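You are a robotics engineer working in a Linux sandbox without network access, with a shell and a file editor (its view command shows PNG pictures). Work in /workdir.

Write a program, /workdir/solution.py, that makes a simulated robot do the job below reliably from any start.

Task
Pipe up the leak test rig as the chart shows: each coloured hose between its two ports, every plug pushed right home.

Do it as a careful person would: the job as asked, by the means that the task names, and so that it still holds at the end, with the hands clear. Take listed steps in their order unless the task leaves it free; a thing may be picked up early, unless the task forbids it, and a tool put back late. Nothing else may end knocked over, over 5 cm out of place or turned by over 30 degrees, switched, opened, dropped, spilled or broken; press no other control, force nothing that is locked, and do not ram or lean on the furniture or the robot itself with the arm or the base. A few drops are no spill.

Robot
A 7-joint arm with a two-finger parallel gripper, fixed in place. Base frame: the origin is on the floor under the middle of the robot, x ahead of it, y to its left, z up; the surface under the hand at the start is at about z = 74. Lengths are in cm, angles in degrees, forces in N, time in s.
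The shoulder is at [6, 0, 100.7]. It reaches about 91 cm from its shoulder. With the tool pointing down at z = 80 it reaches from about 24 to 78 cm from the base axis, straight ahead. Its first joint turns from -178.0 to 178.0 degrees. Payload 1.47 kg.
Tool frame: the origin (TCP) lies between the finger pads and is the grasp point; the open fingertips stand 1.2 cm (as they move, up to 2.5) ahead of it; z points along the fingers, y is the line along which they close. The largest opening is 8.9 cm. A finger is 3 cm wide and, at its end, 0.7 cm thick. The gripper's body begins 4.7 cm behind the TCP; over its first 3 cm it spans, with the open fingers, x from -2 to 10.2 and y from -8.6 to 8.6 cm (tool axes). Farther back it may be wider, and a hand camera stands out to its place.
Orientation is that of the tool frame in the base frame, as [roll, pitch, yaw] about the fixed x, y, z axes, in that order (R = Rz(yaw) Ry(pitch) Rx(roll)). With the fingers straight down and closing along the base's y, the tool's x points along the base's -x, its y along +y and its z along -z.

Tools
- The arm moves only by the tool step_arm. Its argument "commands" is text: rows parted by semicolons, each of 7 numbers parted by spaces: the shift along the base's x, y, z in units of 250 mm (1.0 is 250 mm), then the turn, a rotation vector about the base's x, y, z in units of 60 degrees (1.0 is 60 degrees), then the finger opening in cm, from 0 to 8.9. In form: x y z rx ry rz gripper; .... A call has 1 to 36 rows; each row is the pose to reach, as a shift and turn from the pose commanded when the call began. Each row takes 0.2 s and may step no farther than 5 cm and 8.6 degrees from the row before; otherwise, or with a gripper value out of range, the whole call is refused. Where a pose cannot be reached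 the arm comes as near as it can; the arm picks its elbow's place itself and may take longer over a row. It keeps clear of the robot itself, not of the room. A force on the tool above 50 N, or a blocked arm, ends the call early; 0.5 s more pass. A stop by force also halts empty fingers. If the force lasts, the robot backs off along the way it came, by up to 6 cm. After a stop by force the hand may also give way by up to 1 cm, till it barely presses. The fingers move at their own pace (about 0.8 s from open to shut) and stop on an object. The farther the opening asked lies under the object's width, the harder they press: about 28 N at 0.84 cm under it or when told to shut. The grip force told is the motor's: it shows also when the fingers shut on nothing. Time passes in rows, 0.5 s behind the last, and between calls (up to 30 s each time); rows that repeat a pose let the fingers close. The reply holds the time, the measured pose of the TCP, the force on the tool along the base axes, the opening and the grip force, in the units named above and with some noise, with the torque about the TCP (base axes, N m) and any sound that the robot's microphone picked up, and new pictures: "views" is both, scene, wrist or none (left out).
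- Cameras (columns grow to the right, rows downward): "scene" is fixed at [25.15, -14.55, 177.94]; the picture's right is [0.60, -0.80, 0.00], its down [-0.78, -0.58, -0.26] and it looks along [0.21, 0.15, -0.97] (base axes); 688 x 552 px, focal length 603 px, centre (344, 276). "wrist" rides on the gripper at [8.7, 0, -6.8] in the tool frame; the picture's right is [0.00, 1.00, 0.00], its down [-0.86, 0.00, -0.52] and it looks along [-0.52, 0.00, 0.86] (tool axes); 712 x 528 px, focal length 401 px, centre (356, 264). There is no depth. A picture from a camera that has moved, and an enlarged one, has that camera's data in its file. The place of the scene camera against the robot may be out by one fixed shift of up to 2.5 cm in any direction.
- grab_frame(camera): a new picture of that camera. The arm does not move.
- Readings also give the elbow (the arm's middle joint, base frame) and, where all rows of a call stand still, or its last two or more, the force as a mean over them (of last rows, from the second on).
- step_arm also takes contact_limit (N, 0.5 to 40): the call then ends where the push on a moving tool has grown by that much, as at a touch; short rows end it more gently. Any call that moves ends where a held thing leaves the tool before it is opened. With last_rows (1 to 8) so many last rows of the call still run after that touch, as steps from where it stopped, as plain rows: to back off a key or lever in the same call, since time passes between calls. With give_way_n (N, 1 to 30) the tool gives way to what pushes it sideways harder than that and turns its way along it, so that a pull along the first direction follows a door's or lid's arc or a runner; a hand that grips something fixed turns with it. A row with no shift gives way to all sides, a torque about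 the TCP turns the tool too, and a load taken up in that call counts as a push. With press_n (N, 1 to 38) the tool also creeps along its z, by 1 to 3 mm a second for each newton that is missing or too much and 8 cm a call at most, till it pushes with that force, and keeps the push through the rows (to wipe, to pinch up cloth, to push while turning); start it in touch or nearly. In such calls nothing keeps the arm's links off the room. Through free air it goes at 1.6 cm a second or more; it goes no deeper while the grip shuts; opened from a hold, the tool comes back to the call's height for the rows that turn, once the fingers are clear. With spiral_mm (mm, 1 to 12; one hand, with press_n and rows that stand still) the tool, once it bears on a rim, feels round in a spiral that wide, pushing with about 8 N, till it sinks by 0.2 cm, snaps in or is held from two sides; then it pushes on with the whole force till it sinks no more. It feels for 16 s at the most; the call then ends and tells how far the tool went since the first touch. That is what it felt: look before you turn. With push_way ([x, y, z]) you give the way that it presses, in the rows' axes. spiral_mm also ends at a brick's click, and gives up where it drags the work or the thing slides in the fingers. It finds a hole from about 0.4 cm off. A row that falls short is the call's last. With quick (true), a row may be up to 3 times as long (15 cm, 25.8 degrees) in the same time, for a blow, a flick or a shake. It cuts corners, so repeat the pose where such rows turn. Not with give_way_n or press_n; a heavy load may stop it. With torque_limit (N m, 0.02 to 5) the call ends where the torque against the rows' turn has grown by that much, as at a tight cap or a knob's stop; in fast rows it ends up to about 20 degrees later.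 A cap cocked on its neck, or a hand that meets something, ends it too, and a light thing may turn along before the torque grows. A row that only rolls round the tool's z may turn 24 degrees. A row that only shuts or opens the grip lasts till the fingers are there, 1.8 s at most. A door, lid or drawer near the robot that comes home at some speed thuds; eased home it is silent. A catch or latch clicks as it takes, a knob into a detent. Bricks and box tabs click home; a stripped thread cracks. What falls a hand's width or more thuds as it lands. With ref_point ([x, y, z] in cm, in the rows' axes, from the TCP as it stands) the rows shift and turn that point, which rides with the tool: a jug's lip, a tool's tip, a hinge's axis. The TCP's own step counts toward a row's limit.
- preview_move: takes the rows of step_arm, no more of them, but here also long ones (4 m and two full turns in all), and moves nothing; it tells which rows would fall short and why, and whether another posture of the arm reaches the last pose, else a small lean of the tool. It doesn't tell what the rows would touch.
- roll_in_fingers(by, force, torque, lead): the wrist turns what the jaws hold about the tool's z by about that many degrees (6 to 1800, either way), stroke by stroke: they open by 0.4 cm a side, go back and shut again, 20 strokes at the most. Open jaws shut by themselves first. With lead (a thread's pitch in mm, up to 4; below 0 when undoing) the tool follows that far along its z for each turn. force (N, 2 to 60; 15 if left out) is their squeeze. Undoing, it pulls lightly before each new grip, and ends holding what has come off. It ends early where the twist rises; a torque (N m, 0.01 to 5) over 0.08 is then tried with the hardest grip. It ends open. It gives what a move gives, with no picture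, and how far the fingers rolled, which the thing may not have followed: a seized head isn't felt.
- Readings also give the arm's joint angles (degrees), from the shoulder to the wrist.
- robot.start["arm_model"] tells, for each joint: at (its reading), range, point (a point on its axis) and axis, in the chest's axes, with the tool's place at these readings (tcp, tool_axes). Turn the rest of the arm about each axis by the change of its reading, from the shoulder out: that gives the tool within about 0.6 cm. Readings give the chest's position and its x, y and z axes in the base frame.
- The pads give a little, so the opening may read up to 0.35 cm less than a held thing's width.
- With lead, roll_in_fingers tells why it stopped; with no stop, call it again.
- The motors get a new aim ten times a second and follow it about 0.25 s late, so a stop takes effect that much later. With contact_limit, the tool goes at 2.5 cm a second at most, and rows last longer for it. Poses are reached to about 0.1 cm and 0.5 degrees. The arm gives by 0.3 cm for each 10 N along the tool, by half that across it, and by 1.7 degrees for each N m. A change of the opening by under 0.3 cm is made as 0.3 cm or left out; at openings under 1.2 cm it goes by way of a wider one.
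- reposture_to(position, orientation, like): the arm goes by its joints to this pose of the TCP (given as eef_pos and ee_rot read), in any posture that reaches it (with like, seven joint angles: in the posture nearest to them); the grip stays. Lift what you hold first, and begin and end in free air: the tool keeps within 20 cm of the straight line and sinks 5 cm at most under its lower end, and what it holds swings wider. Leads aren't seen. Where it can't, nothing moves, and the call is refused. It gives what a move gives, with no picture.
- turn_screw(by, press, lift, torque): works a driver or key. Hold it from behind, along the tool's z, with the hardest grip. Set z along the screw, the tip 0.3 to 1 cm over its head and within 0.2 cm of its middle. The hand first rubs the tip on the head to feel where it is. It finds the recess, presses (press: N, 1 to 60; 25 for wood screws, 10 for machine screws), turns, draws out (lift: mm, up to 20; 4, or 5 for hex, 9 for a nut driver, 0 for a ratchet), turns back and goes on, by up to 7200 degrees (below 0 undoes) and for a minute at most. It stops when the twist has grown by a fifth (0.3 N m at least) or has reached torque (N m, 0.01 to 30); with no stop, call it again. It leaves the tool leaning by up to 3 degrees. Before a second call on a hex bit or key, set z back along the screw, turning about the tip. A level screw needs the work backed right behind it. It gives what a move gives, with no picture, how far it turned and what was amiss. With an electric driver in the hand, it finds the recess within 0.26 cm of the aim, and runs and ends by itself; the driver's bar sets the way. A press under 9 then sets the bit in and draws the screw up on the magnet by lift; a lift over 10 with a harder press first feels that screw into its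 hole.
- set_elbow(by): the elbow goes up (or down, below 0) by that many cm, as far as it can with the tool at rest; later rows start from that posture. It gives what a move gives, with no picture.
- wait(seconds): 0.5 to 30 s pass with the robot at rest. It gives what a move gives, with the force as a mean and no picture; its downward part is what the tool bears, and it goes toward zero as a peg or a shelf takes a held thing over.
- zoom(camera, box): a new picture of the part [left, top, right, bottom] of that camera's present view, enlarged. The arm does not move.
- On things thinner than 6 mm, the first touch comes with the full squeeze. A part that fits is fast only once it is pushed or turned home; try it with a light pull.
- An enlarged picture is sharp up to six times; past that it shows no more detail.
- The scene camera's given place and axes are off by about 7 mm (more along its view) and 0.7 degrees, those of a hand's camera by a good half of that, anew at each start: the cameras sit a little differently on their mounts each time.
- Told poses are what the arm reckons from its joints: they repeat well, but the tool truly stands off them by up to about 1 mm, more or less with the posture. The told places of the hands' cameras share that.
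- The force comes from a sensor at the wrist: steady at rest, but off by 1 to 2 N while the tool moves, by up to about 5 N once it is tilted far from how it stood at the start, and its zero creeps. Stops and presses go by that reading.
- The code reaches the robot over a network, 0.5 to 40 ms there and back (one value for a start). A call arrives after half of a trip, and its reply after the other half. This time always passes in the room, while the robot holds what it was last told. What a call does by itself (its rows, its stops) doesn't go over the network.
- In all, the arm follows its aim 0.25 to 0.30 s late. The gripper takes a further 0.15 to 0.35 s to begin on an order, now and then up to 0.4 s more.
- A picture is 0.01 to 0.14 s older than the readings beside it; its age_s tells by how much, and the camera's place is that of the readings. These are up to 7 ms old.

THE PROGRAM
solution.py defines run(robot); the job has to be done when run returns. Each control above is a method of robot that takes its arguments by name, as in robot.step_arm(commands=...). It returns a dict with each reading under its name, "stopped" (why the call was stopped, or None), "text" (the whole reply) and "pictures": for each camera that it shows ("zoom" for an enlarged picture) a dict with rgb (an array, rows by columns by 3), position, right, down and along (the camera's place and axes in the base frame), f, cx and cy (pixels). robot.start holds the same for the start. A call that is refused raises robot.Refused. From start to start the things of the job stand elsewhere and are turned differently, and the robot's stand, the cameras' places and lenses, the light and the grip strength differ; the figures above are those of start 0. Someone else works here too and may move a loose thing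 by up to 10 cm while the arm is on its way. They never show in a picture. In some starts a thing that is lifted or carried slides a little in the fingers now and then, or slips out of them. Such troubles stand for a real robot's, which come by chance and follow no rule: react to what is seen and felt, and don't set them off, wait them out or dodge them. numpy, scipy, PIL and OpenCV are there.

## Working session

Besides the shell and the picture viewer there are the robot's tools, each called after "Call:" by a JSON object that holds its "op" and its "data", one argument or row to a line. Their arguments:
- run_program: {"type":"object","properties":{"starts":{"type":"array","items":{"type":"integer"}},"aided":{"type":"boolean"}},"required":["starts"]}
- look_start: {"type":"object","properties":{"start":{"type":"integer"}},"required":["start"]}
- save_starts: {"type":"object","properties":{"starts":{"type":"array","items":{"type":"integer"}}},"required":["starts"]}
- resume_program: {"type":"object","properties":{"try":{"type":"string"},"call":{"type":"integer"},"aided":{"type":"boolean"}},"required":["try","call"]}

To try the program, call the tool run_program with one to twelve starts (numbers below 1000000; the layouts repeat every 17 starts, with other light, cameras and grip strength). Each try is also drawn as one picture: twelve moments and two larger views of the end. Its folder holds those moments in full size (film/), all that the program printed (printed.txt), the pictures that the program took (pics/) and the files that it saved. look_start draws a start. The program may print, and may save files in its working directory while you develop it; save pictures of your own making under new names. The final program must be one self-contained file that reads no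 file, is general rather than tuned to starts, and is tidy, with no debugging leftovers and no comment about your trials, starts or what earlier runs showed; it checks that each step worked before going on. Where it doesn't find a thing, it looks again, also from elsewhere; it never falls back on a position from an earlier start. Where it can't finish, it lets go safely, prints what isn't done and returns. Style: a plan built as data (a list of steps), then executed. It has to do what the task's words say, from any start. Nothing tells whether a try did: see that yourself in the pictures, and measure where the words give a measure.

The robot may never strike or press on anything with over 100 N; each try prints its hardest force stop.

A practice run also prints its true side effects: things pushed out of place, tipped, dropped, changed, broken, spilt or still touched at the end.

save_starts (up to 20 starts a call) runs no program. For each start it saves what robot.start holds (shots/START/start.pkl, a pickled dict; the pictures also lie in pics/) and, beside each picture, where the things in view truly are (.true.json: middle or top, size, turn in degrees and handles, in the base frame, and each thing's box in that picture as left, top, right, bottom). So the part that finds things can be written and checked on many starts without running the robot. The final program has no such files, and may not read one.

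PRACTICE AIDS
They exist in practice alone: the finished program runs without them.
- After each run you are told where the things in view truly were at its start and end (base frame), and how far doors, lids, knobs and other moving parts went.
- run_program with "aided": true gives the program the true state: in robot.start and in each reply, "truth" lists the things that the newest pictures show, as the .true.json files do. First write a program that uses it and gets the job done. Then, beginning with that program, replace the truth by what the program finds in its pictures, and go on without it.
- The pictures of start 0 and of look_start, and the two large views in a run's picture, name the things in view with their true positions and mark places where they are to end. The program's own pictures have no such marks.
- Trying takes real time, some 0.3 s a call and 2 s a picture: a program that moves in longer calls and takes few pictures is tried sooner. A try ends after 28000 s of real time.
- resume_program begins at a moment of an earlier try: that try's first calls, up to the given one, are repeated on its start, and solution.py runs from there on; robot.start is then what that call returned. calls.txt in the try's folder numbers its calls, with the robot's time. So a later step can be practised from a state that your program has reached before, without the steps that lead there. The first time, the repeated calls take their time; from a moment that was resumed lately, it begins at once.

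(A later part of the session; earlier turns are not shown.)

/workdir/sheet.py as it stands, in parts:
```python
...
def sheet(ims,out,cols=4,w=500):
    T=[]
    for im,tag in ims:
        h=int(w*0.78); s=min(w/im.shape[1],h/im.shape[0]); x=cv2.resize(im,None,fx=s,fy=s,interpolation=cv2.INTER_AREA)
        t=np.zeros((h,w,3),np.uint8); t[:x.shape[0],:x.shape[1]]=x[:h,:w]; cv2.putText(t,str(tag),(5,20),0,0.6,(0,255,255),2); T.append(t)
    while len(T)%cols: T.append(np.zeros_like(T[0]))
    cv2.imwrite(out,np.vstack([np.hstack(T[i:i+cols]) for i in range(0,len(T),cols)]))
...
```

Call:
{"op": "run_program", "data": {
  "starts": [100,101,102,103,104,105,106,107,108,109,110,111]
}}

```text
start 100: the program ran to its end; ended at 790 s after 567 calls; force stops 0; side effects: none; picture: runs/030_start100/film.png
truly, at the start (base frame, cm): blue air hose middle [30.2, 42.1, 74.3]; blue hose plug middle [26.3, 32.6, 74.7], turned -20.0 degrees; blue hose plug middle [30.2, 31.1, 74.7], turned -20.0 degrees; red air hose middle [76.7, 20.0, 74.4]; red hose plug middle [66.3, 15.9, 74.8], turned -60.0 degrees; red hose plug middle [70.1, 11.8, 74.7], turned -54.0 degrees; yellow air hose middle [25.6, 72.7, 74.3]; yellow hose plug middle [19.4, 63.8, 74.7], turned -23.0 degrees; yellow hose plug middle [23.3, 62.2, 74.7], turned -23.0 degrees; green air hose middle [22.8, 53.8, 74.3]; green hose plug middle [17.0, 44.7, 74.7], turned -20.0 degrees; green hose plug middle [20.9, 43.3, 74.7], turned -20.0 degrees; white air hose middle [66.8, 16.0, 74.3]; white hose plug middle [60.5, 7.3, 74.7], turned -24.0 degrees; white hose plug middle [64.4, 5.6, 74.7], turned -28.0 degrees; hose chart middle [73.6, 46.5, 87.3], turned -60.0 degrees
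truly, at the end (base frame, cm): blue air hose middle [46.1, 39.9, 84.1]; blue hose plug middle [38.3, 41.9, 79.2], turned -146.0 degrees; blue hose plug middle [47.9, 44.8, 79.6], turned -52.0 degrees; red air hose middle [52.3, 33.4, 84.6]; red hose plug middle [46.7, 32.0, 79.2], turned -111.0 degrees; red hose plug middle [51.4, 41.2, 79.6], turned 106.0 degrees; yellow air hose middle [49.3, 33.4, 84.2]; yellow hose plug middle [54.9, 37.7, 79.6], turned 72.0 degrees; yellow hose plug middle [41.8, 37.0, 79.2], turned -83.0 degrees; green air hose middle [54.2, 28.6, 85.5]; green hose plug middle [58.6, 20.2, 79.2], turned -103.0 degrees; green hose plug middle [58.5, 34.1, 79.6], turned 24.0 degrees; white air hose middle [53.8, 27.0, 86.1]; white hose plug middle [55.5, 23.3, 79.2], turned -125.0 degrees; white hose plug middle [62.0, 30.6, 79.6], turned 119.0 degrees
connect white FILL: the plug is no longer where it was seen
connect white FILL: something is under the fingers
All five hoses are piped up.

start 101: the program ran to its end; ended at 1249 s after 930 calls; force stops 0; side effects: none; picture: runs/030_start101/film.png
truly, at the start (base frame, cm): blue air hose middle [29.5, 51.5, 74.3]; blue hose plug middle [22.4, 43.3, 74.7], turned -30.0 degrees; blue hose plug middle [26.1, 41.3, 74.7], turned -30.0 degrees; red air hose middle [71.8, 30.3, 74.3]; red hose plug middle [64.2, 22.7, 74.7], turned -34.0 degrees; red hose plug middle [67.6, 20.5, 74.8], turned -35.0 degrees; yellow air hose middle [20.8, 58.0, 74.3]; yellow hose plug middle [13.6, 51.1, 74.7], turned -50.0 degrees; yellow hose plug middle [16.3, 47.9, 74.7], turned -50.0 degrees; green air hose middle [28.2, 61.0, 74.3]; green hose plug middle [21.1, 53.0,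 74.7], turned -30.0 degrees; green hose plug middle [24.7, 50.9, 74.7], turned -30.0 degrees; white air hose middle [70.4, 17.0, 74.3]; white hose plug middle [59.7, 16.5, 74.7], turned -77.0 degrees; white hose plug middle [60.7, 12.5, 74.7], turned -76.0 degrees
truly, at the end (base frame, cm): blue air hose middle [45.3, 46.9, 85.8]; blue hose plug middle [47.9, 51.8, 79.6], turned -50.0 degrees; blue hose plug middle [38.3, 49.0, 79.2], turned 55.0 degrees; red air hose middle [49.0, 45.6, 88.0]; red hose plug middle [46.8, 39.1, 79.2], turned -106.0 degrees; red hose plug middle [51.4, 48.3, 79.6], turned 105.0 degrees; yellow air hose middle [48.7, 46.8, 88.3]; yellow hose plug middle [41.8, 44.0, 79.2], turned -84.0 degrees; yellow hose plug middle [55.0, 44.7, 79.6], turned 38.0 degrees; green air hose middle [54.0, 35.3, 82.9]; green hose plug middle [58.5, 41.2, 79.6], turned 72.0 degrees; green hose plug middle [58.6, 27.3, 79.2], turned 49.0 degrees; white air hose middle [63.5, 31.7, 86.3]; white hose plug middle [62.0, 37.7, 79.6], turned -30.0 degrees; white hose plug middle [55.5, 30.4, 79.2], turned -115.0 degrees
connect white FILL: something is under the fingers
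connect white FILL: something is under the fingers
connect white FILL: the plug does not lie fit for a grasp
connect white FILL: the plug does not lie fit for a grasp
connect white FILL: the plug does not lie fit for a grasp
connect white FILL: the plug does not lie fit for a grasp
connect white FILL: the plug does not lie fit for a grasp
connect white FILL: the plug does not lie fit for a grasp
All five hoses are piped up.

start 102: the program ran to its end; ended at 810 s after 567 calls; force stops 1, the hardest at 50 N; side effects: none; picture: runs/030_start102/film.png
truly, at the start (base frame, cm): blue air hose middle [39.6, 20.5, 74.5]; blue hose plug middle [30.5, 18.1, 74.7], turned -86.0 degrees; blue hose plug middle [30.8, 13.9, 74.7], turned -86.0 degrees; red air hose middle [41.1, -21.4, 74.3]; red hose plug middle [30.4, -19.5, 74.7], turned -64.0 degrees; red hose plug middle [32.2, -23.2, 74.7], turned -64.0 degrees; yellow air hose middle [44.0, 37.6, 74.3]; yellow hose plug middle [34.8, 43.2, 74.7], turned -110.0 degrees; yellow hose plug middle [33.4, 39.2, 74.7], turned -110.0 degrees; green air hose middle [51.8, 21.7, 74.3]; green hose plug middle [41.1, 22.8, 74.8], turned -85.0 degrees; green hose plug middle [41.5, 18.6, 74.8], turned -85.0 degrees; white air hose middle [43.6, -37.8, 74.3]; white hose plug middle [34.4, -32.3, 74.7], turned -109.0 degrees; white hose plug middle [33.0, -36.3, 74.7], turned -109.0 degrees
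truly, at the end (base frame, cm): blue air hose middle [52.3, 14.4, 87.0]; blue hose plug middle [46.7, 12.6, 79.2], turned -179.0 degrees; blue hose plug middle [55.5, 7.8, 79.6], turned -34.0 degrees; red air hose middle [48.6, 6.2, 81.8]; red hose plug middle [45.7, -0.4, 79.2], turned -173.0 degrees; red hose plug middle [55.5, 2.8, 79.6], turned 43.0 degrees; yellow air hose middle [48.5, 0.8, 88.2]; yellow hose plug middle [55.5, -2.2, 79.6], turned 48.0 degrees; yellow hose plug middle [45.7, 6.6, 79.2], turned -120.0 degrees; green air hose middle [48.6, -8.2, 85.0]; green hose plug middle [45.7, -17.2, 79.2], turned -158.0 degrees; green hose plug middle [55.5, -7.2, 79.6], turned -50.0 degrees; white air hose middle [47.7, -8.8, 86.7]; white hose plug middle [45.7, -12.7, 79.2], turned -166.0 degrees; white hose plug middle [55.5, -12.2, 79.6], turned 74.0 degrees
connect yellow SHUT: the hand was stopped at the port
All five hoses are piped up.

start 103: the program ran to its end; ended at 822 s after 614 calls; force stops 0; side effects: none; picture: runs/030_start103/film.png
truly, at the start (base frame, cm): blue air hose middle [40.4, 7.5, 74.3]; blue hose plug middle [30.3, 9.1, 74.7], turned -98.0 degrees; blue hose plug middle [29.7, 5.0, 74.7], turned -98.0 degrees; red air hose middle [40.6, -31.1, 74.3]; red hose plug middle [31.3, -26.9, 74.7], turned -64.0 degrees; red hose plug middle [33.1, -30.6, 74.7], turned -64.0 degrees; yellow air hose middle [53.9, 28.6, 74.3]; yellow hose plug middle [44.0, 32.9, 74.7], turned -102.0 degrees; yellow hose plug middle [43.1, 28.8, 74.7], turned -102.0 degrees; green air hose middle [47.9, 15.2, 74.3]; green hose plug middle [39.1, 21.4, 74.7], turned -114.0 degrees; green hose plug middle [37.4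, 17.6, 74.7], turned -114.0 degrees; white air hose middle [48.0, -47.2, 74.3]; white hose plug middle [38.0, -43.3, 74.7], turned -100.0 degrees; white hose plug middle [37.3, -47.4, 74.7], turned -100.0 degrees; hose chart middle [80.8, -18.4, 87.3], turned -93.0 degrees
truly, at the end (base frame, cm): blue air hose middle [51.8, 1.8, 88.6]; blue hose plug middle [55.5, -2.2, 79.6], turned -98.0 degrees; blue hose plug middle [46.7, 2.6, 79.2], turned 11.0 degrees; red air hose middle [54.4, -12.2, 82.2]; red hose plug middle [45.7, -10.4, 79.2], turned -143.0 degrees; red hose plug middle [55.5, -7.2, 79.6], turned -12.0 degrees; yellow air hose middle [49.0, -7.3, 88.5]; yellow hose plug middle [55.5, -12.2, 79.6], turned -39.0 degrees; yellow hose plug middle [45.7, -3.4, 79.2], turned -4.0 degrees; green air hose middle [48.7, -18.4, 82.2]; green hose plug middle [55.5, -17.2, 79.6], turned -45.0 degrees; green hose plug middle [45.7, -27.2, 79.2], turned 3.0 degrees; white air hose middle [51.5, -18.5, 87.8]; white hose plug middle [45.7, -22.7, 79.2], turned -163.0 degrees; white hose plug middle [55.5, -22.2, 79.6], turned -11.0 degrees
All five hoses are piped up.

start 104: the program ran to its end; ended at 809 s after 587 calls; force stops 0; side effects: none; picture: runs/030_start104/film.png
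truly, at the start (base frame, cm): blue air hose middle [31.1, 44.1, 74.4]; blue hose plug middle [28.1, 38.9, 74.7], turned -70.0 degrees; blue hose plug middle [29.5, 34.9, 74.7], turned -70.0 degrees; red air hose middle [57.9, 20.0, 74.3]; red hose plug middle [48.2, 14.7, 74.7], turned -36.0 degrees; red hose plug middle [51.6, 12.2, 74.7], turned -36.0 degrees; yellow air hose middle [16.2, 62.6, 74.5]; yellow hose plug middle [6.9, 57.3, 74.7], turned -50.0 degrees; yellow hose plug middle [8.8, 55.0, 74.7], turned -54.0 degrees; green air hose middle [21.7, 56.7, 74.3]; green hose plug middle [17.2, 46.8, 74.7], turned -15.0 degrees; green hose plug middle [21.3, 46.1, 74.7], turned -14.0 degrees; white air hose middle [79.0, 28.9, 74.3]; white hose plug middle [74.2, 19.3, 74.7], turned -16.0 degrees; white hose plug middle [78.2, 18.2, 74.7], turned -16.0 degrees
truly, at the end (base frame, cm): blue air hose middle [43.4, 51.6, 88.6]; blue hose plug middle [47.9, 51.8, 79.6], turned 6.0 degrees; blue hose plug middle [38.3, 49.0, 79.2], turned 25.0 degrees; red air hose middle [51.4, 44.2, 83.1]; red hose plug middle [51.4, 48.3, 79.6], turned 103.0 degrees; red hose plug middle [46.7, 39.1, 79.2], turned 40.0 degrees; yellow air hose middle [48.8, 41.0, 84.3]; yellow hose plug middle [41.8, 44.0, 79.2], turned -99.0 degrees; yellow hose plug middle [55.0, 44.7, 79.6], turned 36.0 degrees; green air hose middle [54.4, 35.9, 84.8]; green hose plug middle [58.6, 27.2, 79.2], turned -124.0 degrees; green hose plug middle [58.5, 41.2, 79.6], turned 3.0 degrees; white air hose middle [63.2, 32.5, 84.3]; white hose plug middle [55.5, 30.4, 79.2], turned -116.0 degrees; white hose plug middle [62.0, 37.7, 79.6], turned 37.0 degrees
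connect blue IN: the plug is no longer where it was seen
connect green SENSE: the plug slipped out
connect white FILL: the plug slipped out
All five hoses are piped up.

start 105: the program ran to its end; ended at 663 s after 482 calls; force stops 0; side effects: none; picture: runs/030_start105/film.png
truly, at the start (base frame, cm): blue air hose middle [30.0, 63.3, 74.3]; blue hose plug middle [21.2, 57.2, 74.7], turned -44.0 degrees; blue hose plug middle [24.2, 54.2, 74.7], turned -44.0 degrees; red air hose middle [58.9, 25.2, 74.3]; red hose plug middle [51.8, 17.0, 74.7], turned -23.0 degrees; red hose plug middle [55.6, 15.3, 74.7], turned -23.0 degrees; yellow air hose middle [15.0, 61.9, 74.7]; yellow hose plug middle [5.5, 57.6, 74.7], turned -59.0 degrees; yellow hose plug middle [7.7, 54.0, 74.7], turned -59.0 degrees; green air hose middle [21.8, 73.1, 74.3]; green hose plug middle [15.3, 64.6, 74.7], turned -26.0 degrees; green hose plug middle [19.0, 62.7, 74.7], turned -26.0 degrees; white air hose middle [62.5, 10.6, 74.3]; white hose plug middle [53.3, 4.9, 74.7], turned -47.0 degrees; white hose plug middle [56.2, 1.9, 74.7], turned -47.0 degrees
truly, at the end (base frame, cm): blue air hose middle [37.4, 55.3, 85.4]; blue hose plug middle [31.2, 49.0, 79.2], turned -128.0 degrees; blue hose plug middle [40.8, 51.8, 79.6], turned -114.0 degrees; red air hose middle [40.0, 43.0, 88.7]; red hose plug middle [39.7, 39.1, 79.2], turned -124.0 degrees; red hose plug middle [44.3, 48.3, 79.6], turned 65.0 degrees; yellow air hose middle [42.8, 44.7, 84.0]; yellow hose plug middle [34.7, 44.0, 79.2], turned -72.0 degrees; yellow hose plug middle [47.9, 44.8, 79.6], turned 62.0 degrees; green air hose middle [52.9, 35.1, 85.1]; green hose plug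 middle [51.4, 41.2, 79.6], turned 96.0 degrees; green hose plug middle [51.6, 27.2, 79.2], turned 44.0 degrees; white air hose middle [46.3, 34.5, 84.3]; white hose plug middle [48.4, 30.4, 79.2], turned -112.0 degrees; white hose plug middle [54.9, 37.6, 79.6], turned 100.0 degrees
All five hoses are piped up.

start 106: the program ran to its end; ended at 687 s after 500 calls; force stops 0; side effects: none; picture: runs/030_start106/film.png
truly, at the start (base frame, cm): blue air hose middle [27.0, 47.5, 74.3]; blue hose plug middle [16.9, 43.8, 74.7], turned -60.0 degrees; blue hose plug middle [19.0, 40.2, 74.7], turned -60.0 degrees; red air hose middle [70.7, 17.5, 74.6]; red hose plug middle [60.2, 16.3, 74.7], turned -72.0 degrees; red hose plug middle [60.9, 13.1, 74.8], turned -74.0 degrees; yellow air hose middle [12.9, 53.9, 75.2]; yellow hose plug middle [6.4, 45.5, 74.7], turned -22.0 degrees; yellow hose plug middle [10.2, 43.9, 74.8], turned -23.0 degrees; green air hose middle [14.4, 61.8, 74.3]; green hose plug middle [9.9, 52.1, 74.7], turned -14.0 degrees; green hose plug middle [14.0, 51.1, 74.7], turned -14.0 degrees; white air hose middle [65.9, 10.1, 74.3]; white hose plug middle [60.8, 0.6, 74.7], turned -17.0 degrees; white hose plug middle [64.9, -0.6, 74.7], turned -18.0 degrees
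truly, at the end (base frame, cm): blue air hose middle [36.0, 41.8, 88.9]; blue hose plug middle [31.2, 41.9, 79.2], turned -135.0 degrees; red air hose middle [40.1, 39.0, 88.2]; red hose plug middle [39.7, 32.0, 79.2], turned -117.0 degrees; red hose plug middle [44.3, 41.2, 79.6], turned -1.0 degrees; yellow air hose middle [42.0, 38.7, 89.3]; yellow hose plug middle [34.7, 37.0, 79.2], turned -67.0 degrees; yellow hose plug middle [47.9, 37.7, 79.6], turned 34.0 degrees; green air hose middle [54.9, 27.9, 86.6]; green hose plug middle [51.4, 34.1, 79.6], turned -111.0 degrees; green hose plug middle [51.5, 20.2, 79.2], turned -127.0 degrees; white air hose middle [54.1, 24.4, 87.3]; white hose plug middle [48.4, 23.3, 79.2], turned -120.0 degrees; white hose plug middle [55.0, 30.6, 79.6], turned 92.0 degrees
All five hoses are piped up.

start 107: the program ran to its end; ended at 685 s after 497 calls; force stops 0; side effects: none; picture: runs/030_start107/film.png
truly, at the start (base frame, cm): blue air hose middle [34.8, 61.0, 74.3]; blue hose plug middle [26.7, 53.9, 74.8], turned -32.0 degrees; blue hose plug middle [30.3, 51.7, 74.7], turned -32.0 degrees; red air hose middle [65.0, 24.6, 74.3]; red hose plug middle [57.6, 16.5, 74.7], turned -24.0 degrees; red hose plug middle [61.4, 14.8, 74.7], turned -24.0 degrees; yellow air hose middle [22.0, 67.6, 74.3]; yellow hose plug middle [11.7, 64.6, 74.7], turned -63.0 degrees; yellow hose plug middle [13.6, 60.9, 74.7], turned -63.0 degrees; green air hose middle [25.0, 49.0, 74.4]; green hose plug middle [22.2, 43.8, 74.7], turned -77.0 degrees; green hose plug middle [23.2, 39.7, 74.7], turned -77.0 degrees; white air hose middle [68.3, 11.6, 74.3]; white hose plug middle [61.8, 3.1, 74.7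], turned -26.0 degrees; white hose plug middle [65.6, 1.3, 74.7], turned -26.0 degrees; hose chart middle [59.4, 63.0, 87.3], turned -38.0 degrees
truly, at the end (base frame, cm): blue air hose middle [38.0, 49.2, 87.6]; blue hose plug middle [44.3, 48.3, 79.6], turned -34.0 degrees; blue hose plug middle [34.7, 45.5, 79.2], turned 46.0 degrees; red air hose middle [48.1, 44.1, 82.2]; red hose plug middle [47.9, 44.8, 79.6], turned 57.0 degrees; red hose plug middle [43.2, 35.6, 79.2], turned 43.0 degrees; yellow air hose middle [45.4, 37.5, 83.8]; yellow hose plug middle [38.3, 40.5, 79.2], turned -73.0 degrees; yellow hose plug middle [51.4, 41.2, 79.6], turned 57.0 degrees; green air hose middle [50.7, 31.6, 82.9]; green hose plug middle [54.9, 37.7, 79.6], turned 92.0 degrees; green hose plug middle [55.1, 23.7, 79.2], turned 44.0 degrees; white air hose middle [59.8, 29.9, 83.0]; white hose plug middle [51.9, 26.9, 79.2], turned -115.0 degrees; white hose plug middle [58.5, 34.2, 79.6], turned 60.0 degrees
All five hoses are piped up.

start 108: the program ran to its end; ended at 814 s after 546 calls; force stops 0; side effects: none; picture: runs/030_start108/film.png
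truly, at the start (base frame, cm): blue air hose middle [40.9, 14.4, 74.3]; blue hose plug middle [30.2, 15.9, 74.7], turned -87.0 degrees; blue hose plug middle [30.4, 11.7, 74.7], turned -87.0 degrees; red air hose middle [39.0, -30.6, 74.3]; red hose plug middle [28.9, -26.9, 74.7], turned -98.0 degrees; red hose plug middle [28.2, -31.1, 74.7], turned -98.0 degrees; yellow air hose middle [37.8, 22.4, 74.3]; yellow hose plug middle [27.3, 25.0, 74.7], turned -92.0 degrees; yellow hose plug middle [27.2, 20.8, 74.7], turned -92.0 degrees; green air hose middle [50.3, 27.3, 74.3]; green hose plug middle [39.9, 30.2, 74.7], turned -95.0 degrees; green hose plug middle [39.6, 26.0, 74.7], turned -95.0 degrees; white air hose middle [47.1, -39.5, 74.3]; white hose plug middle [37.3, -43.9, 74.7], turned -54.0 degrees; white hose plug middle [39.8, -47.3, 74.7], turned -54.0 degrees; hose chart middle [70.9, -5.8, 87.3], turned -80.0 degrees
truly, at the end (base frame, cm): blue air hose middle [48.6, 8.5, 87.9]; blue hose plug middle [50.5, 2.8, 79.7], turned 47.0 degrees; blue hose plug middle [41.7, 7.6, 79.3], turned 13.0 degrees; red air hose middle [43.2, 0.7, 85.4]; red hose plug middle [40.7, -5.4, 79.2], turned -171.0 degrees; red hose plug middle [50.5, -2.2, 79.6], turned 42.0 degrees; yellow air hose middle [46.0, -1.3, 85.6]; yellow hose plug middle [50.5, -7.2, 79.6], turned 171.0 degrees; yellow hose plug middle [40.7, 1.6, 79.2], turned -21.0 degrees; green air hose middle [43.4, -13.4, 85.0]; green hose plug middle [40.7, -22.2, 79.2], turned -158.0 degrees; green hose plug middle [50.5, -12.2, 79.6], turned -24.0 degrees; white air hose middle [47.0, -12.7, 86.6]; white hose plug middle [40.7, -17.7, 79.2], turned -149.0 degrees; white hose plug middle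 [50.5, -17.2, 79.6], turned 31.0 degrees
All five hoses are piped up.

start 109: the program ran to its end; ended at 738 s after 537 calls; force stops 0; side effects: none; picture: runs/030_start109/film.png
truly, at the start (base frame, cm): blue air hose middle [45.3, 23.4, 74.3]; blue hose plug middle [35.7, 27.1, 74.7], turned -110.0 degrees; blue hose plug middle [34.3, 23.2, 74.7], turned -110.0 degrees; red air hose middle [42.5, -18.6, 74.3]; red hose plug middle [31.6, -18.8, 74.7], turned -72.0 degrees; red hose plug middle [32.9, -22.8, 74.7], turned -72.0 degrees; yellow air hose middle [39.0, 41.8, 74.3]; yellow hose plug middle [29.0, 37.9, 74.7], turned -57.0 degrees; yellow hose plug middle [31.3, 34.3, 74.7], turned -57.0 degrees; green air hose middle [61.9, 40.4, 74.3]; green hose plug middle [51.3, 38.3, 74.7], turned -67.0 degrees; green hose plug middle [53.0, 34.4, 74.7], turned -67.0 degrees; white air hose middle [44.1, -30.3, 74.3]; white hose plug middle [33.9, -26.9, 74.7], turned -98.0 degrees; white hose plug middle [33.3, -31.0, 74.7], turned -98.0 degrees; hose chart middle [76.5, -1.2, 87.3], turned -86.0 degrees
truly, at the end (base frame, cm): blue air hose middle [52.5, 18.3, 88.2]; blue hose plug middle [46.7, 17.6, 79.2], turned -179.0 degrees; blue hose plug middle [55.5, 12.8, 79.6], turned -50.0 degrees; red air hose middle [52.8, 1.6, 82.0]; red hose plug middle [55.5, 7.8, 79.6], turned 150.0 degrees; red hose plug middle [45.7, 4.6, 79.2], turned 3.0 degrees; yellow air hose middle [48.3, 4.4, 84.2]; yellow hose plug middle [45.7, 11.6, 79.2], turned -121.0 degrees; yellow hose plug middle [55.5, 2.8, 79.6], turned 15.0 degrees; green air hose middle [48.9, -4.3, 87.3]; green hose plug middle [55.5, -2.2, 79.6], turned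 -117.0 degrees; green hose plug middle [45.7, -12.2, 79.3], turned 6.0 degrees; white air hose middle [47.8, -4.9, 87.9]; white hose plug middle [45.7, -7.7, 79.2], turned -159.0 degrees; white hose plug middle [55.5, -7.2, 79.6], turned 38.0 degrees
connect green SENSE: the plug slipped out
connect green C: the plug slipped out
All five hoses are piped up.

start 110: the program ran to its end; ended at 1895 s after 1368 calls; force stops 2, the hardest at 50 N; side effects: none; picture: runs/030_start110/film.png
truly, at the start (base frame, cm): blue air hose middle [29.9, 65.6, 75.2]; blue hose plug middle [26.0, 60.4, 74.7], turned -41.0 degrees; blue hose plug middle [29.2, 57.6, 74.7], turned -41.0 degrees; red air hose middle [68.2, 30.3, 75.0]; red hose plug middle [60.1, 24.5, 74.9], turned 116.0 degrees; red hose plug middle [61.2, 22.2, 74.7], turned 144.0 degrees; yellow air hose middle [22.5, 72.5, 74.5]; yellow hose plug middle [11.8, 69.8, 74.8], turned -65.0 degrees; yellow hose plug middle [14.6, 65.5, 75.2], turned -63.0 degrees; green air hose middle [18.0, 68.2, 74.5]; green hose plug middle [14.0, 58.7, 74.7], turned -11.0 degrees; green hose plug middle [17.2, 57.3, 74.7], turned -12.0 degrees; white air hose middle [66.7, 23.0, 74.9]; white hose plug middle [66.1, 12.4, 74.8], turned 8.0 degrees; white hose plug middle [69.5, 12.7, 74.8], turned 4.0 degrees; hose chart middle [50.5, 65.1, 87.3], turned -41.0 degrees
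truly, at the end (base frame, cm): blue air hose middle [43.0, 58.0, 77.2]; blue hose plug middle [42.2, 56.9, 75.5], turned -124.0 degrees; red air hose middle [38.1, 45.8, 84.7]; red hose plug middle [44.3, 48.3, 79.6], turned -177.0 degrees; red hose plug middle [39.7, 39.1, 79.2], turned 25.0 degrees; yellow air hose middle [42.0, 48.8, 86.1]; yellow hose plug middle [34.7, 44.1, 79.2], turned -130.0 degrees; yellow hose plug middle [47.9, 44.7, 79.6], turned -110.0 degrees; green air hose middle [50.6, 35.8, 80.9]; green hose plug middle [51.4, 41.2, 79.6], turned -101.0 degrees; green hose plug middle [51.6, 27.2, 79.2], turned -119.0 degrees; white air hose middle [51.1, 35.3, 89.3]; white hose plug middle [48.4, 30.4, 79.2], turned -110.0 degrees; white hose plug middle [54.9, 37.7, 79.6], turned -26.0 degrees
nnect blue AIR: something is under the fingers
connect blue AIR: the plug does not lie fit for a grasp
connect blue AIR: the plug is no longer where it was seen
connect blue AIR: the fingers did not shut on the plug alone
connect blue AIR: the plug does not lie fit for a grasp
connect blue AIR: the plug is no longer where it was seen
connect blue AIR: the plug does not lie fit for a grasp
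connect blue AIR: the plug is no longer where it was seen
connect blue AIR: the plug does not lie fit for a grasp
connect blue AIR: the plug does not lie fit for a grasp
connect blue AIR: the plug does not lie fit for a grasp
connect blue AIR: the plug does not lie fit for a grasp
connect blue AIR: the plug is no longer where it was seen
connect blue AIR: the plug does not lie fit for a grasp
connect blue AIR: the plug is no longer where it was seen
connect blue AIR: the plug does not lie fit for a grasp
connect blue AIR: the plug does not lie fit for a grasp
connect blue AIR: the plug does not lie fit for a grasp
connect blue AIR: the plug does not lie fit for a grasp
connect blue AIR: the plug does not lie fit for a grasp
connect blue IN: the plug does not lie fit for a grasp
connect blue IN: the plug does not lie fit for a grasp
connect blue IN: the plug is no longer where it was seen
connect blue IN: the plug does not lie fit for a grasp
connect blue IN: the plug does not lie fit for a grasp
connect blue IN: the plug does not lie fit for a grasp
connect blue IN: the plug does not lie fit for a grasp
connect blue IN: the plug does not lie fit for a grasp
connect blue IN: the plug does not lie fit for a grasp
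connect blue IN: the plug does not lie fit for a grasp
connect blue IN: the plug does not lie fit for a grasp
connect blue IN: the plug does not lie fit for a grasp
connect blue IN: the plug does not lie fit for a grasp
connect blue IN: the plug is no longer where it was seen
connect blue IN: the plug does not lie fit for a grasp
connect blue IN: the plug does not lie fit for a grasp
connect blue IN: the plug does not lie fit for a grasp
connect blue IN: the plug does not lie fit for a grasp
connect blue IN: the plug does not lie fit for a grasp
connect blue IN: the plug is no longer where it was seen
connect blue IN: the plug does not lie fit for a grasp
connect blue IN: the plug is no longer where it was seen
connect blue IN: the plug is no longer where it was seen
connect blue IN: the plug does not lie fit for a grasp
Not done: connect blue AIR; connect blue IN

start 111: the program ran to its end; ended at 793 s after 608 calls; force stops 0; side effects: none; picture: runs/030_start111/film.png
truly, at the start (base frame, cm): blue air hose middle [31.9, 50.1, 74.3]; blue hose plug middle [23.2, 44.3, 74.7], turned -51.0 degrees; blue hose plug middle [25.8, 41.0, 74.7], turned -51.0 degrees; red air hose middle [56.7, 20.5, 74.3]; red hose plug middle [46.9, 17.3, 74.7], turned -24.0 degrees; red hose plug middle [50.7, 15.6, 74.7], turned -24.0 degrees; yellow air hose middle [21.6, 72.3, 74.3]; yellow hose plug middle [13.5, 65.2, 74.7], turned -38.0 degrees; yellow hose plug middle [16.8, 62.7, 74.7], turned -38.0 degrees; green air hose middle [21.2, 63.6, 74.3]; green hose plug middle [13.2, 56.1, 74.7], turned -27.0 degrees; green hose plug middle [17.0, 54.2, 74.7], turned -27.0 degrees; white air hose middle [67.2, 21.1, 74.3]; white hose plug middle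 [63.4, 11.0, 74.7], turned -10.0 degrees; white hose plug middle [67.5, 10.3, 74.7], turned -10.0 degrees
truly, at the end (base frame, cm): blue air hose middle [42.1, 53.4, 88.3]; blue hose plug middle [38.3, 49.0, 79.2], turned -139.0 degrees; blue hose plug middle [47.9, 51.8, 79.6], turned 15.0 degrees; red air hose middle [44.9, 46.9, 84.6]; red hose plug middle [46.7, 39.1, 79.2], turned -111.0 degrees; red hose plug middle [51.4, 48.3, 79.6], turned 100.0 degrees; yellow air hose middle [48.1, 46.2, 89.3]; yellow hose plug middle [41.8, 44.0, 79.2], turned -66.0 degrees; yellow hose plug middle [54.9, 44.8, 79.6], turned 29.0 degrees; green air hose middle [63.3, 36.2, 82.7]; green hose plug middle [58.5, 41.2, 79.6], turned -4.0 degrees; green hose plug middle [58.6, 27.2, 79.2], turned 45.0 degrees; white air hose middle [63.4, 32.6, 83.6]; white hose plug middle [55.5, 30.4, 79.2], turned -117.0 degrees; white hose plug middle [62.0, 37.7, 79.6], turned 46.0 degrees
connect red A: the fingers did not shut on the plug alone
All five hoses are piped up.
```

View /workdir/runs/030_start110/film.png

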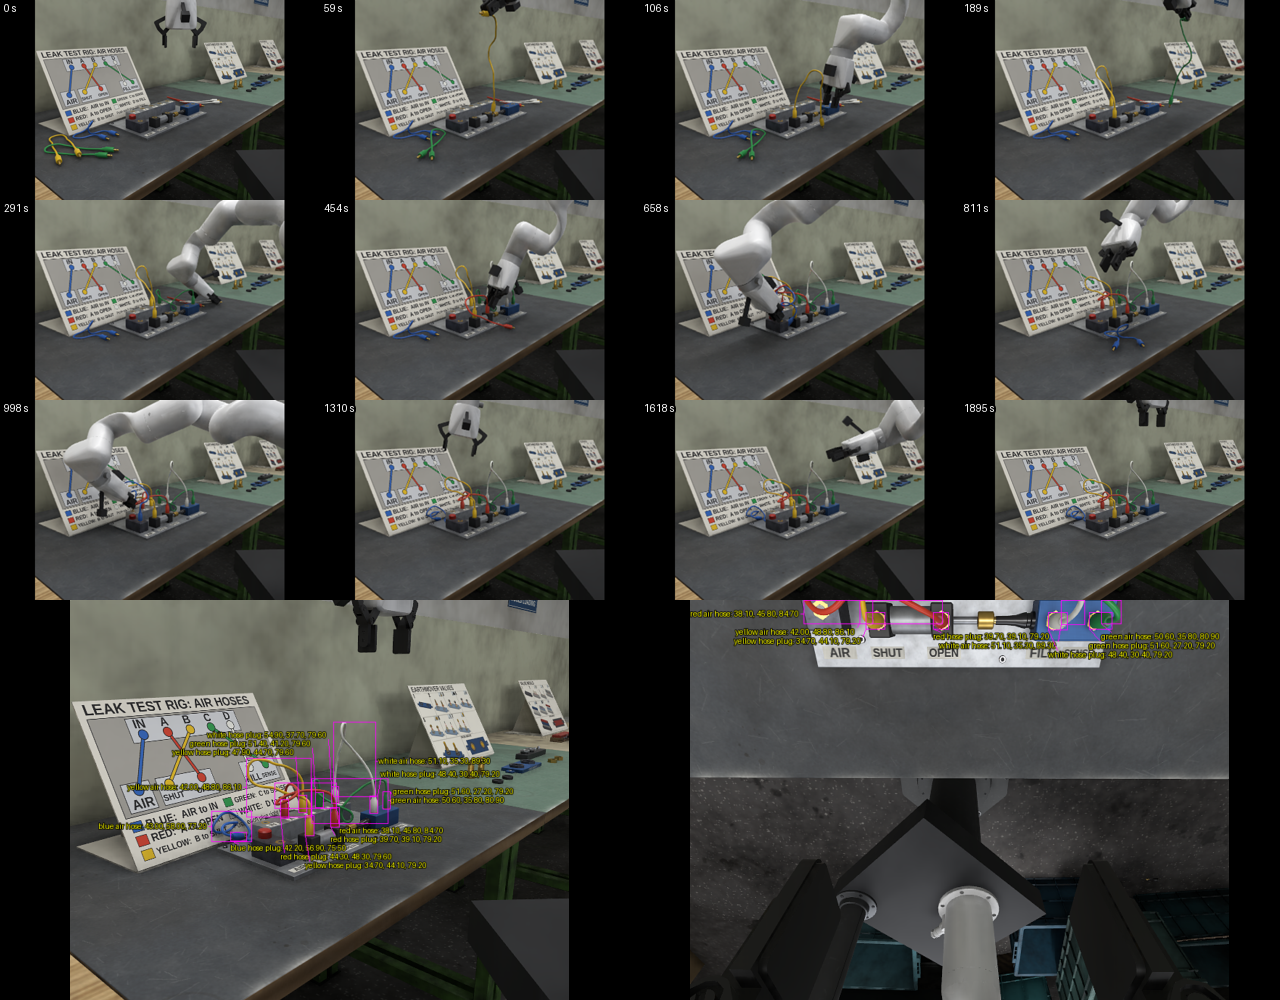

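View /workdir/runs/030_start106/film.png

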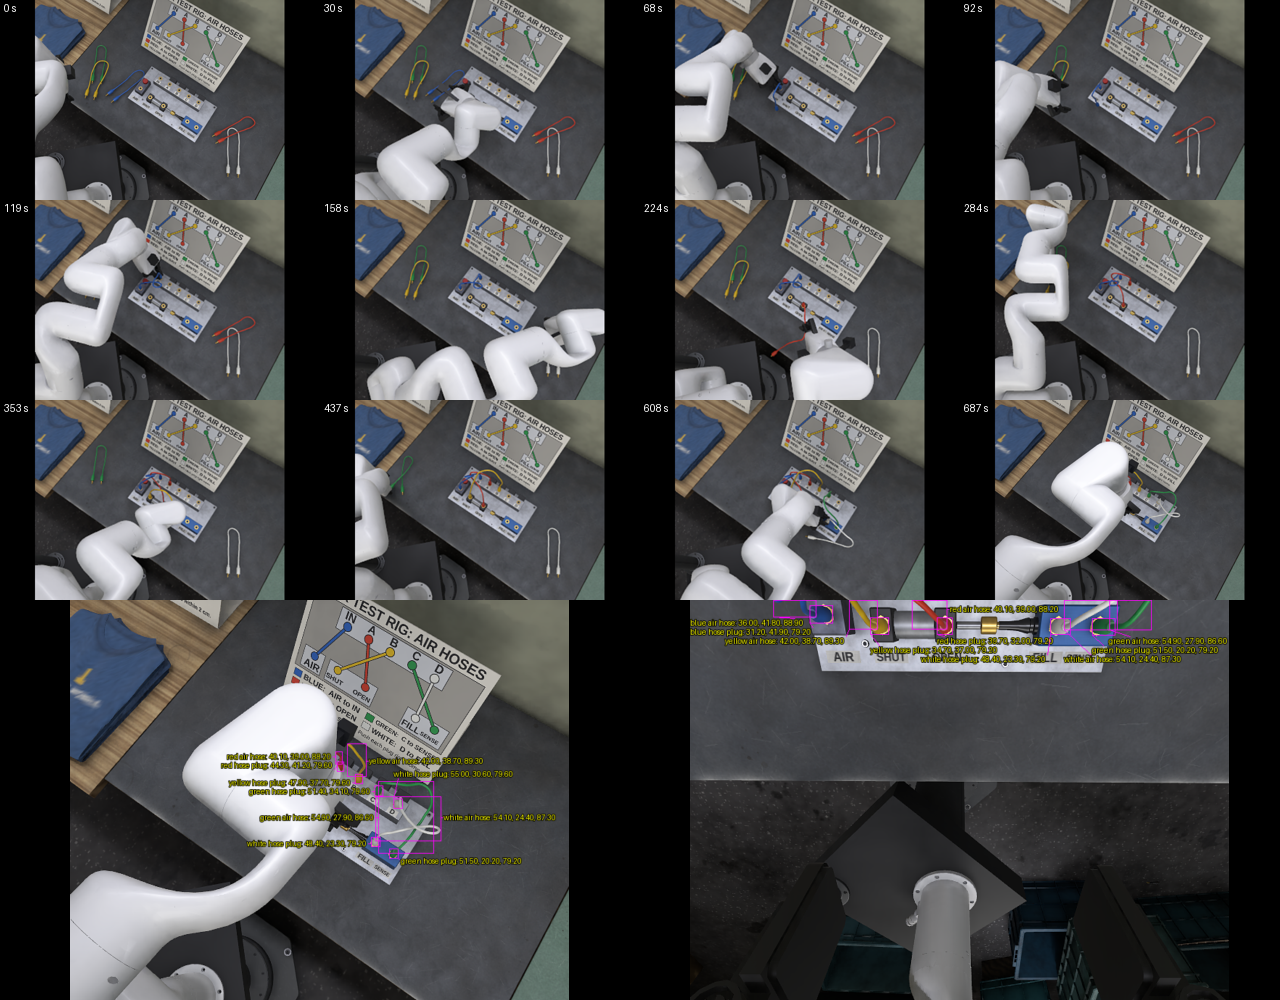

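```bash
cd /workdir; cp solution.py my/solution_030.py; head -20 runs/030_start110/printed.txt; ls runs/030_start110 runs/030_start110/film; ls runs/030_start110/pics | wc -l; ls runs/030_start110/pics | head; head -30 runs/030_start110/calls.txt | cut -c1-220
```

```text
connect blue AIR: the plug does not find the bore
connect blue AIR: the plug slipped out
connect blue IN: the plug does not lie fit for a grasp
connect blue IN: the plug does not lie fit for a grasp
connect blue IN: the plug has turned too far in the fingers
connect blue IN: something is under the fingers
connect blue IN: the plug slipped out
connect blue AIR: something is under the fingers
connect blue AIR: something is under the fingers
connect blue AIR: something is under the fingers
connect blue AIR: the plug does not lie fit for a grasp
connect blue AIR: something is under the fingers
connect blue AIR: the plug is no longer where it was seen
connect blue AIR: something is under the fingers
connect blue AIR: something is under the fingers
connect blue AIR: the plug does not lie fit for a grasp
connect blue AIR: the plug is no longer where it was seen
connect blue AIR: the fingers did not shut on the plug alone
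connect blue AIR: the plug does not lie fit for a grasp
connect blue AIR: the plug is no longer where it was seen
runs/030_start110:
calls.txt
film
film.png
pics
printed.txt
solution.py

runs/030_start110/film:
00_0s.png
01_59s.png
02_106s.png
03_189s.png
04_291s.png
05_454s.png
06_658s.png
07_811s.png
08_998s.png
09_1310s.png
10_1618s.png
11_1895s.png
488
000_scene.json
000_scene.png
000_wrist.json
000_wrist.png
002_wrist.json
002_wrist.png
004_wrist.json
004_wrist.png
007_wrist.json
007_wrist.png
1 2.1 s reposture_to
2 2.1 s grab_frame
3 4.3 s reposture_to
4 4.3 s grab_frame
5 9.8 s reposture_to
6 9.8 s grab_frame
7 11.2 s reposture_to
8 11.2 s grab_frame
9 13.2 s reposture_to
10 13.2 s grab_frame
11 15.8 s reposture_to
12 15.8 s grab_frame
13 18.0 s reposture_to
14 18.0 s grab_frame
15 24.3 s reposture_to
16 24.3 s grab_frame
17 26.8 s reposture_to
18 26.8 s grab_frame
19 33.7 s reposture_to
20 35.2 s step_arm
21 36.3 s step_arm
22 36.3 s grab_frame
23 37.6 s step_arm
24 37.6 s grab_frame
25 39.6 s step_arm
26 40.9 s step_arm
27 42.3 s step_arm
28 44.5 s step_arm
29 45.5 s step_arm
30 47.0 s step_arm
```

```bash
cd /workdir; cat > psheet.py <<'E'
"""contact sheet of an unaided run's pictures: run, from call, to call, cols, width"""
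import sys,glob,cv2,numpy as np,os
run,a,b,cols,w=sys.argv[1],int(sys.argv[2]),int(sys.argv[3]),int(sys.argv[4]),int(sys.argv[5])
every=int(sys.argv[6]) if len(sys.argv)>6 else 1
clock={int(l.split()[0]):l.split()[1] for l in open(run+'/calls.txt') if l[0].isdigit()}
fs=sorted((int(os.path.basename(f).split('_')[0]),f) for f in glob.glob(run+'/pics/*.png'))
fs=[(n,f) for n,f in fs if a<=n<=b][::every]
ims=[]
for n,f in fs:
    im=cv2.resize(cv2.imread(f),(w,w*3//4),interpolation=cv2.INTER_AREA)
    cv2.putText(im,f'{n} {clock.get(n,"")}s',(3,14),0,0.5,(0,255,255),1); ims.append(im)
while len(ims)%cols: ims.append(np.zeros_like(ims[0]))
cv2.imwrite('my/sheet.png',np.vstack([np.hstack(ims[i:i+cols]) for i in range(0,len(ims),cols)])); print(len(fs))
E
awk '$2>560 && $2<1080 && /grab|zoom/{printf "%s:%s ",$1,$2}' runs/030_start110/calls.txt; python3 psheet.py runs/030_start110 430 680 6 320
```

```text
404:567.3 442:597.9 511:652.9 566:696.3 618:738.5 672:791.0 674:793.2 679:800.3 681:801.5 691:818.0 695:821.7 698:824.4 703:834.5 705:835.7 712:851.4 737:876.5 740:879.9 744:888.6 747:891.2 749:893.5 752:896.4 754:900.0 756:901.6 758:903.4 761:906.1 768:920.0 773:937.0 797:960.9 800:964.4 802:967.1 805:970.1 809:975.8 811:977.0 817:988.1 849:1014.3 858:1030.4 861:1034.4 866:1042.5 868:1043.7 875:1052.9 878:1055.6 883:1063.2 885:1064.5 892:1077.7 8
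```

View /workdir/my/sheet.png

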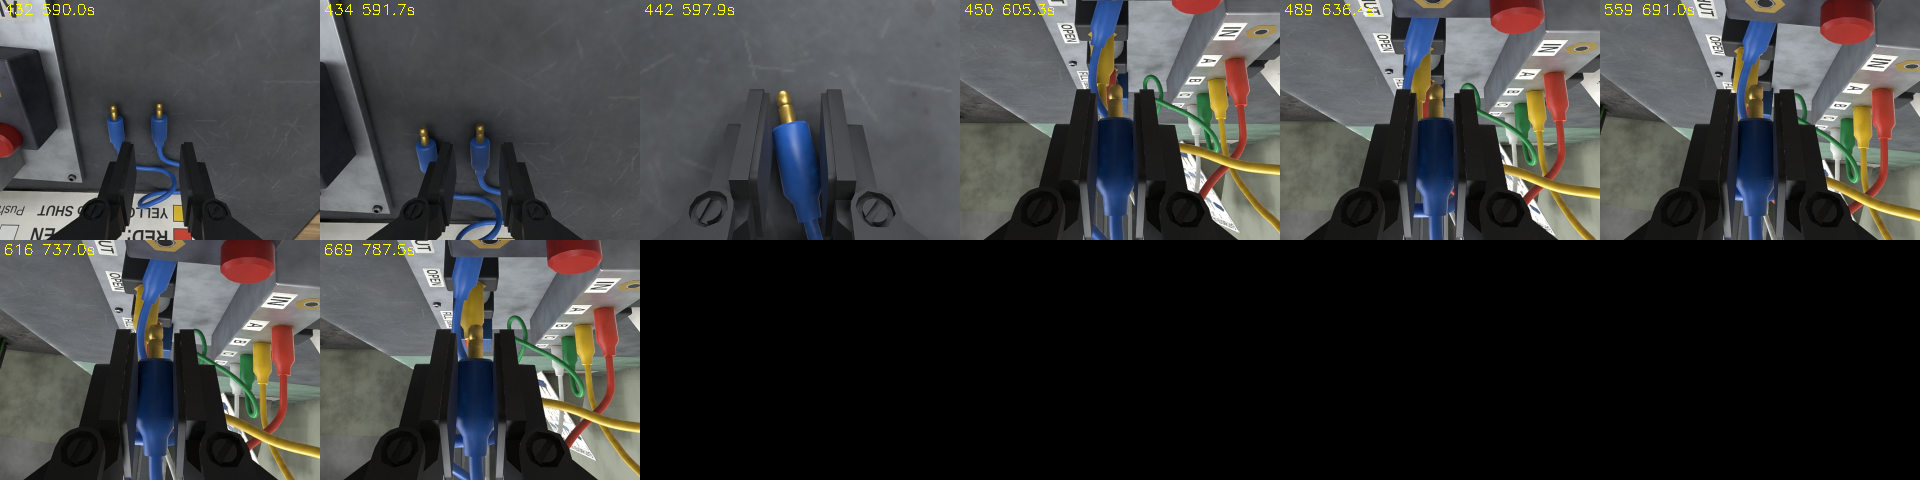

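```bash
cd /workdir; python3 psheet.py runs/030_start110 670 900 6 320
```

```text
29
```

View /workdir/my/sheet.png

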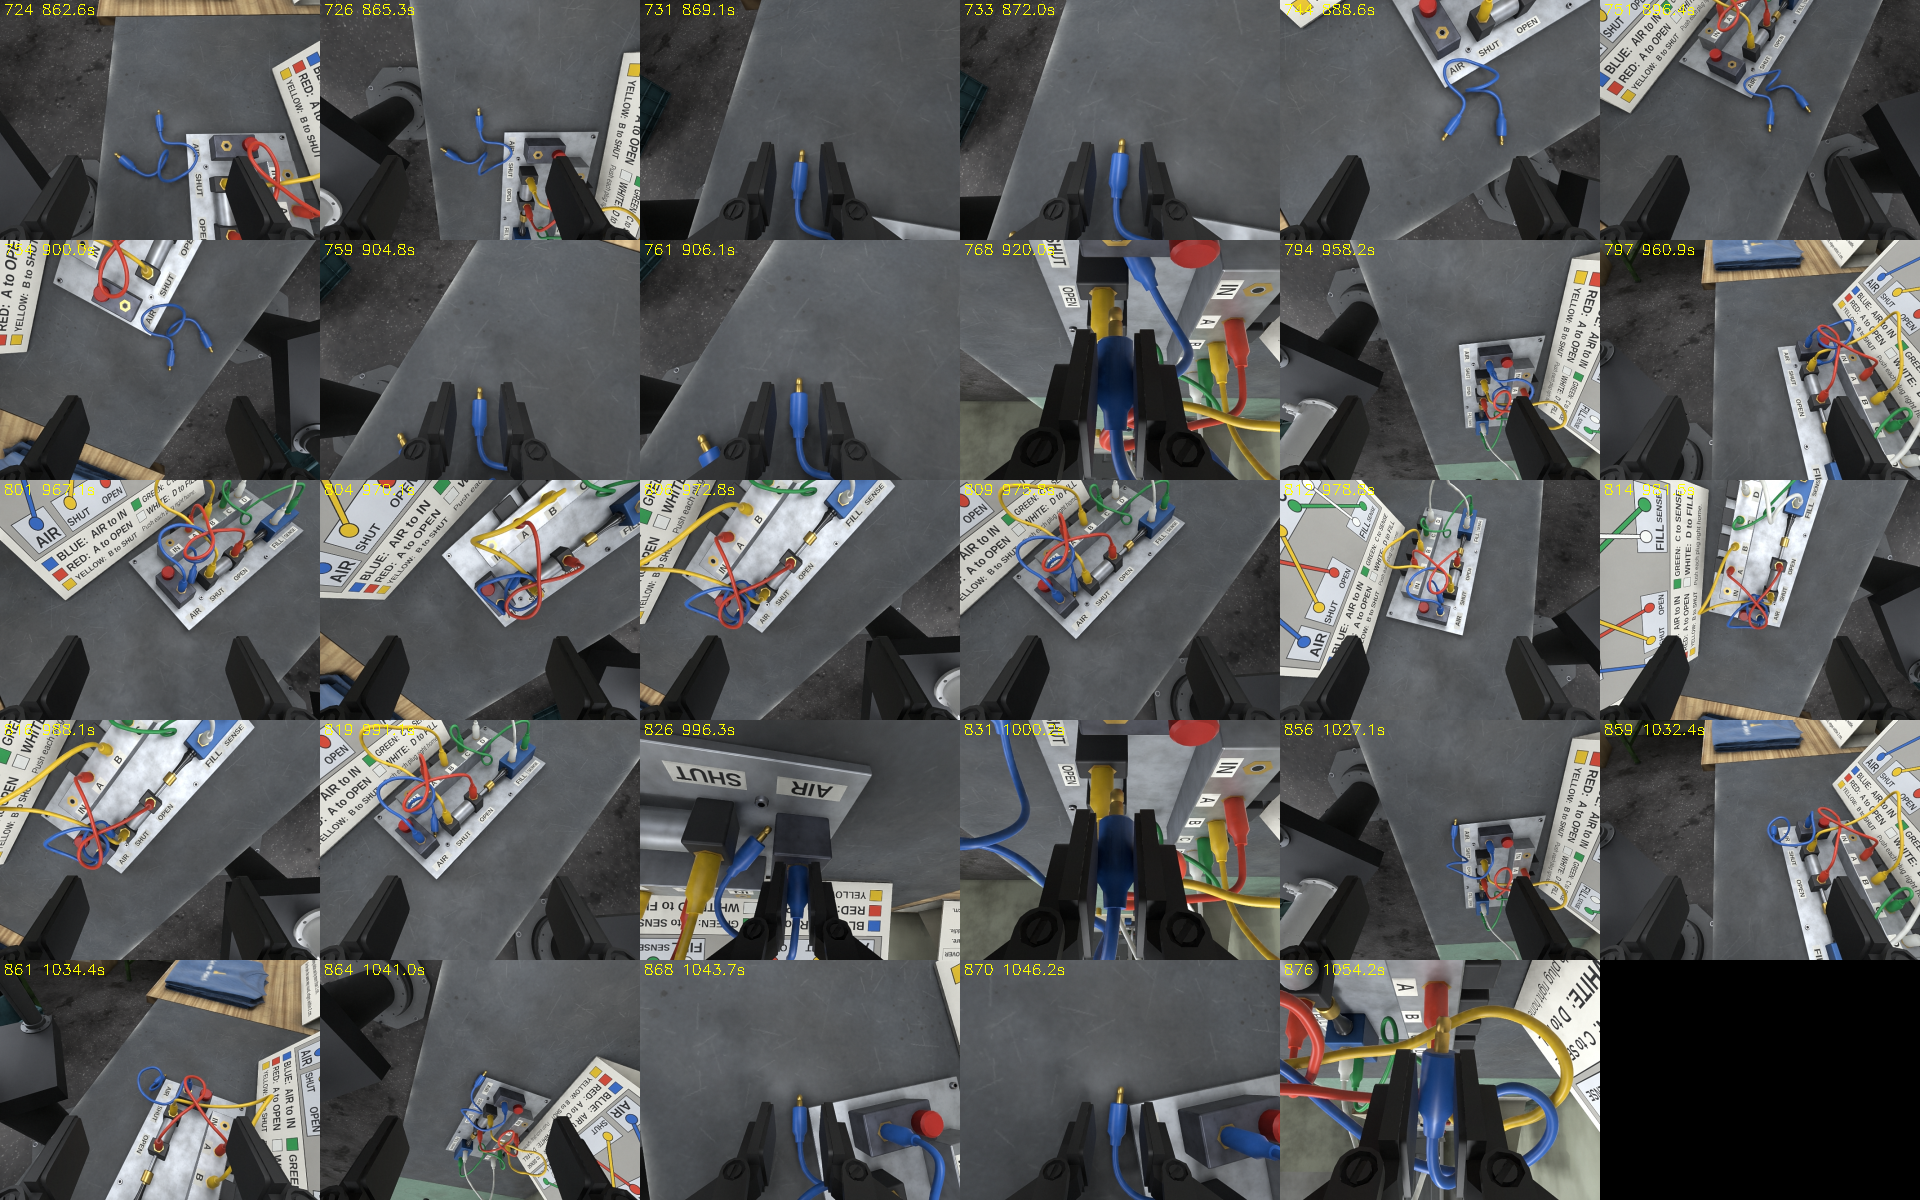

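```bash
cd /workdir; python3 psheet.py runs/030_start110 876 1040 6 320; grep -h "< survey" runs/02[5-9]_start{8,25}/trace.txt | cut -c1-120
```

```text
31
< survey [47.91 44.82 73.93] -45.1 order ['yellow', 'green', 'white', 'red', 'blue'] mount[0.35 -0.22 0.18][0.25 -0.03 -
< survey [47.89 44.83 73.98] -45.0 order ['yellow', 'green', 'white', 'red', 'blue'] mount[0.26 -0.18 0.13][0.35 0.13 -0
< survey [47.93 44.79 73.91] -45.6 order ['yellow', 'green', 'white', 'red', 'blue'] mount[0.40 -0.22 0.21][0.27 -0.06 0
< survey [47.92 44.80 73.95] -45.2 order ['yellow', 'green', 'white', 'red', 'blue'] mount[0.27 -0.14 0.16][0.43 0.10 0.grep: runs/02[5-9]_start25/trace.txt: No such file or directory
```

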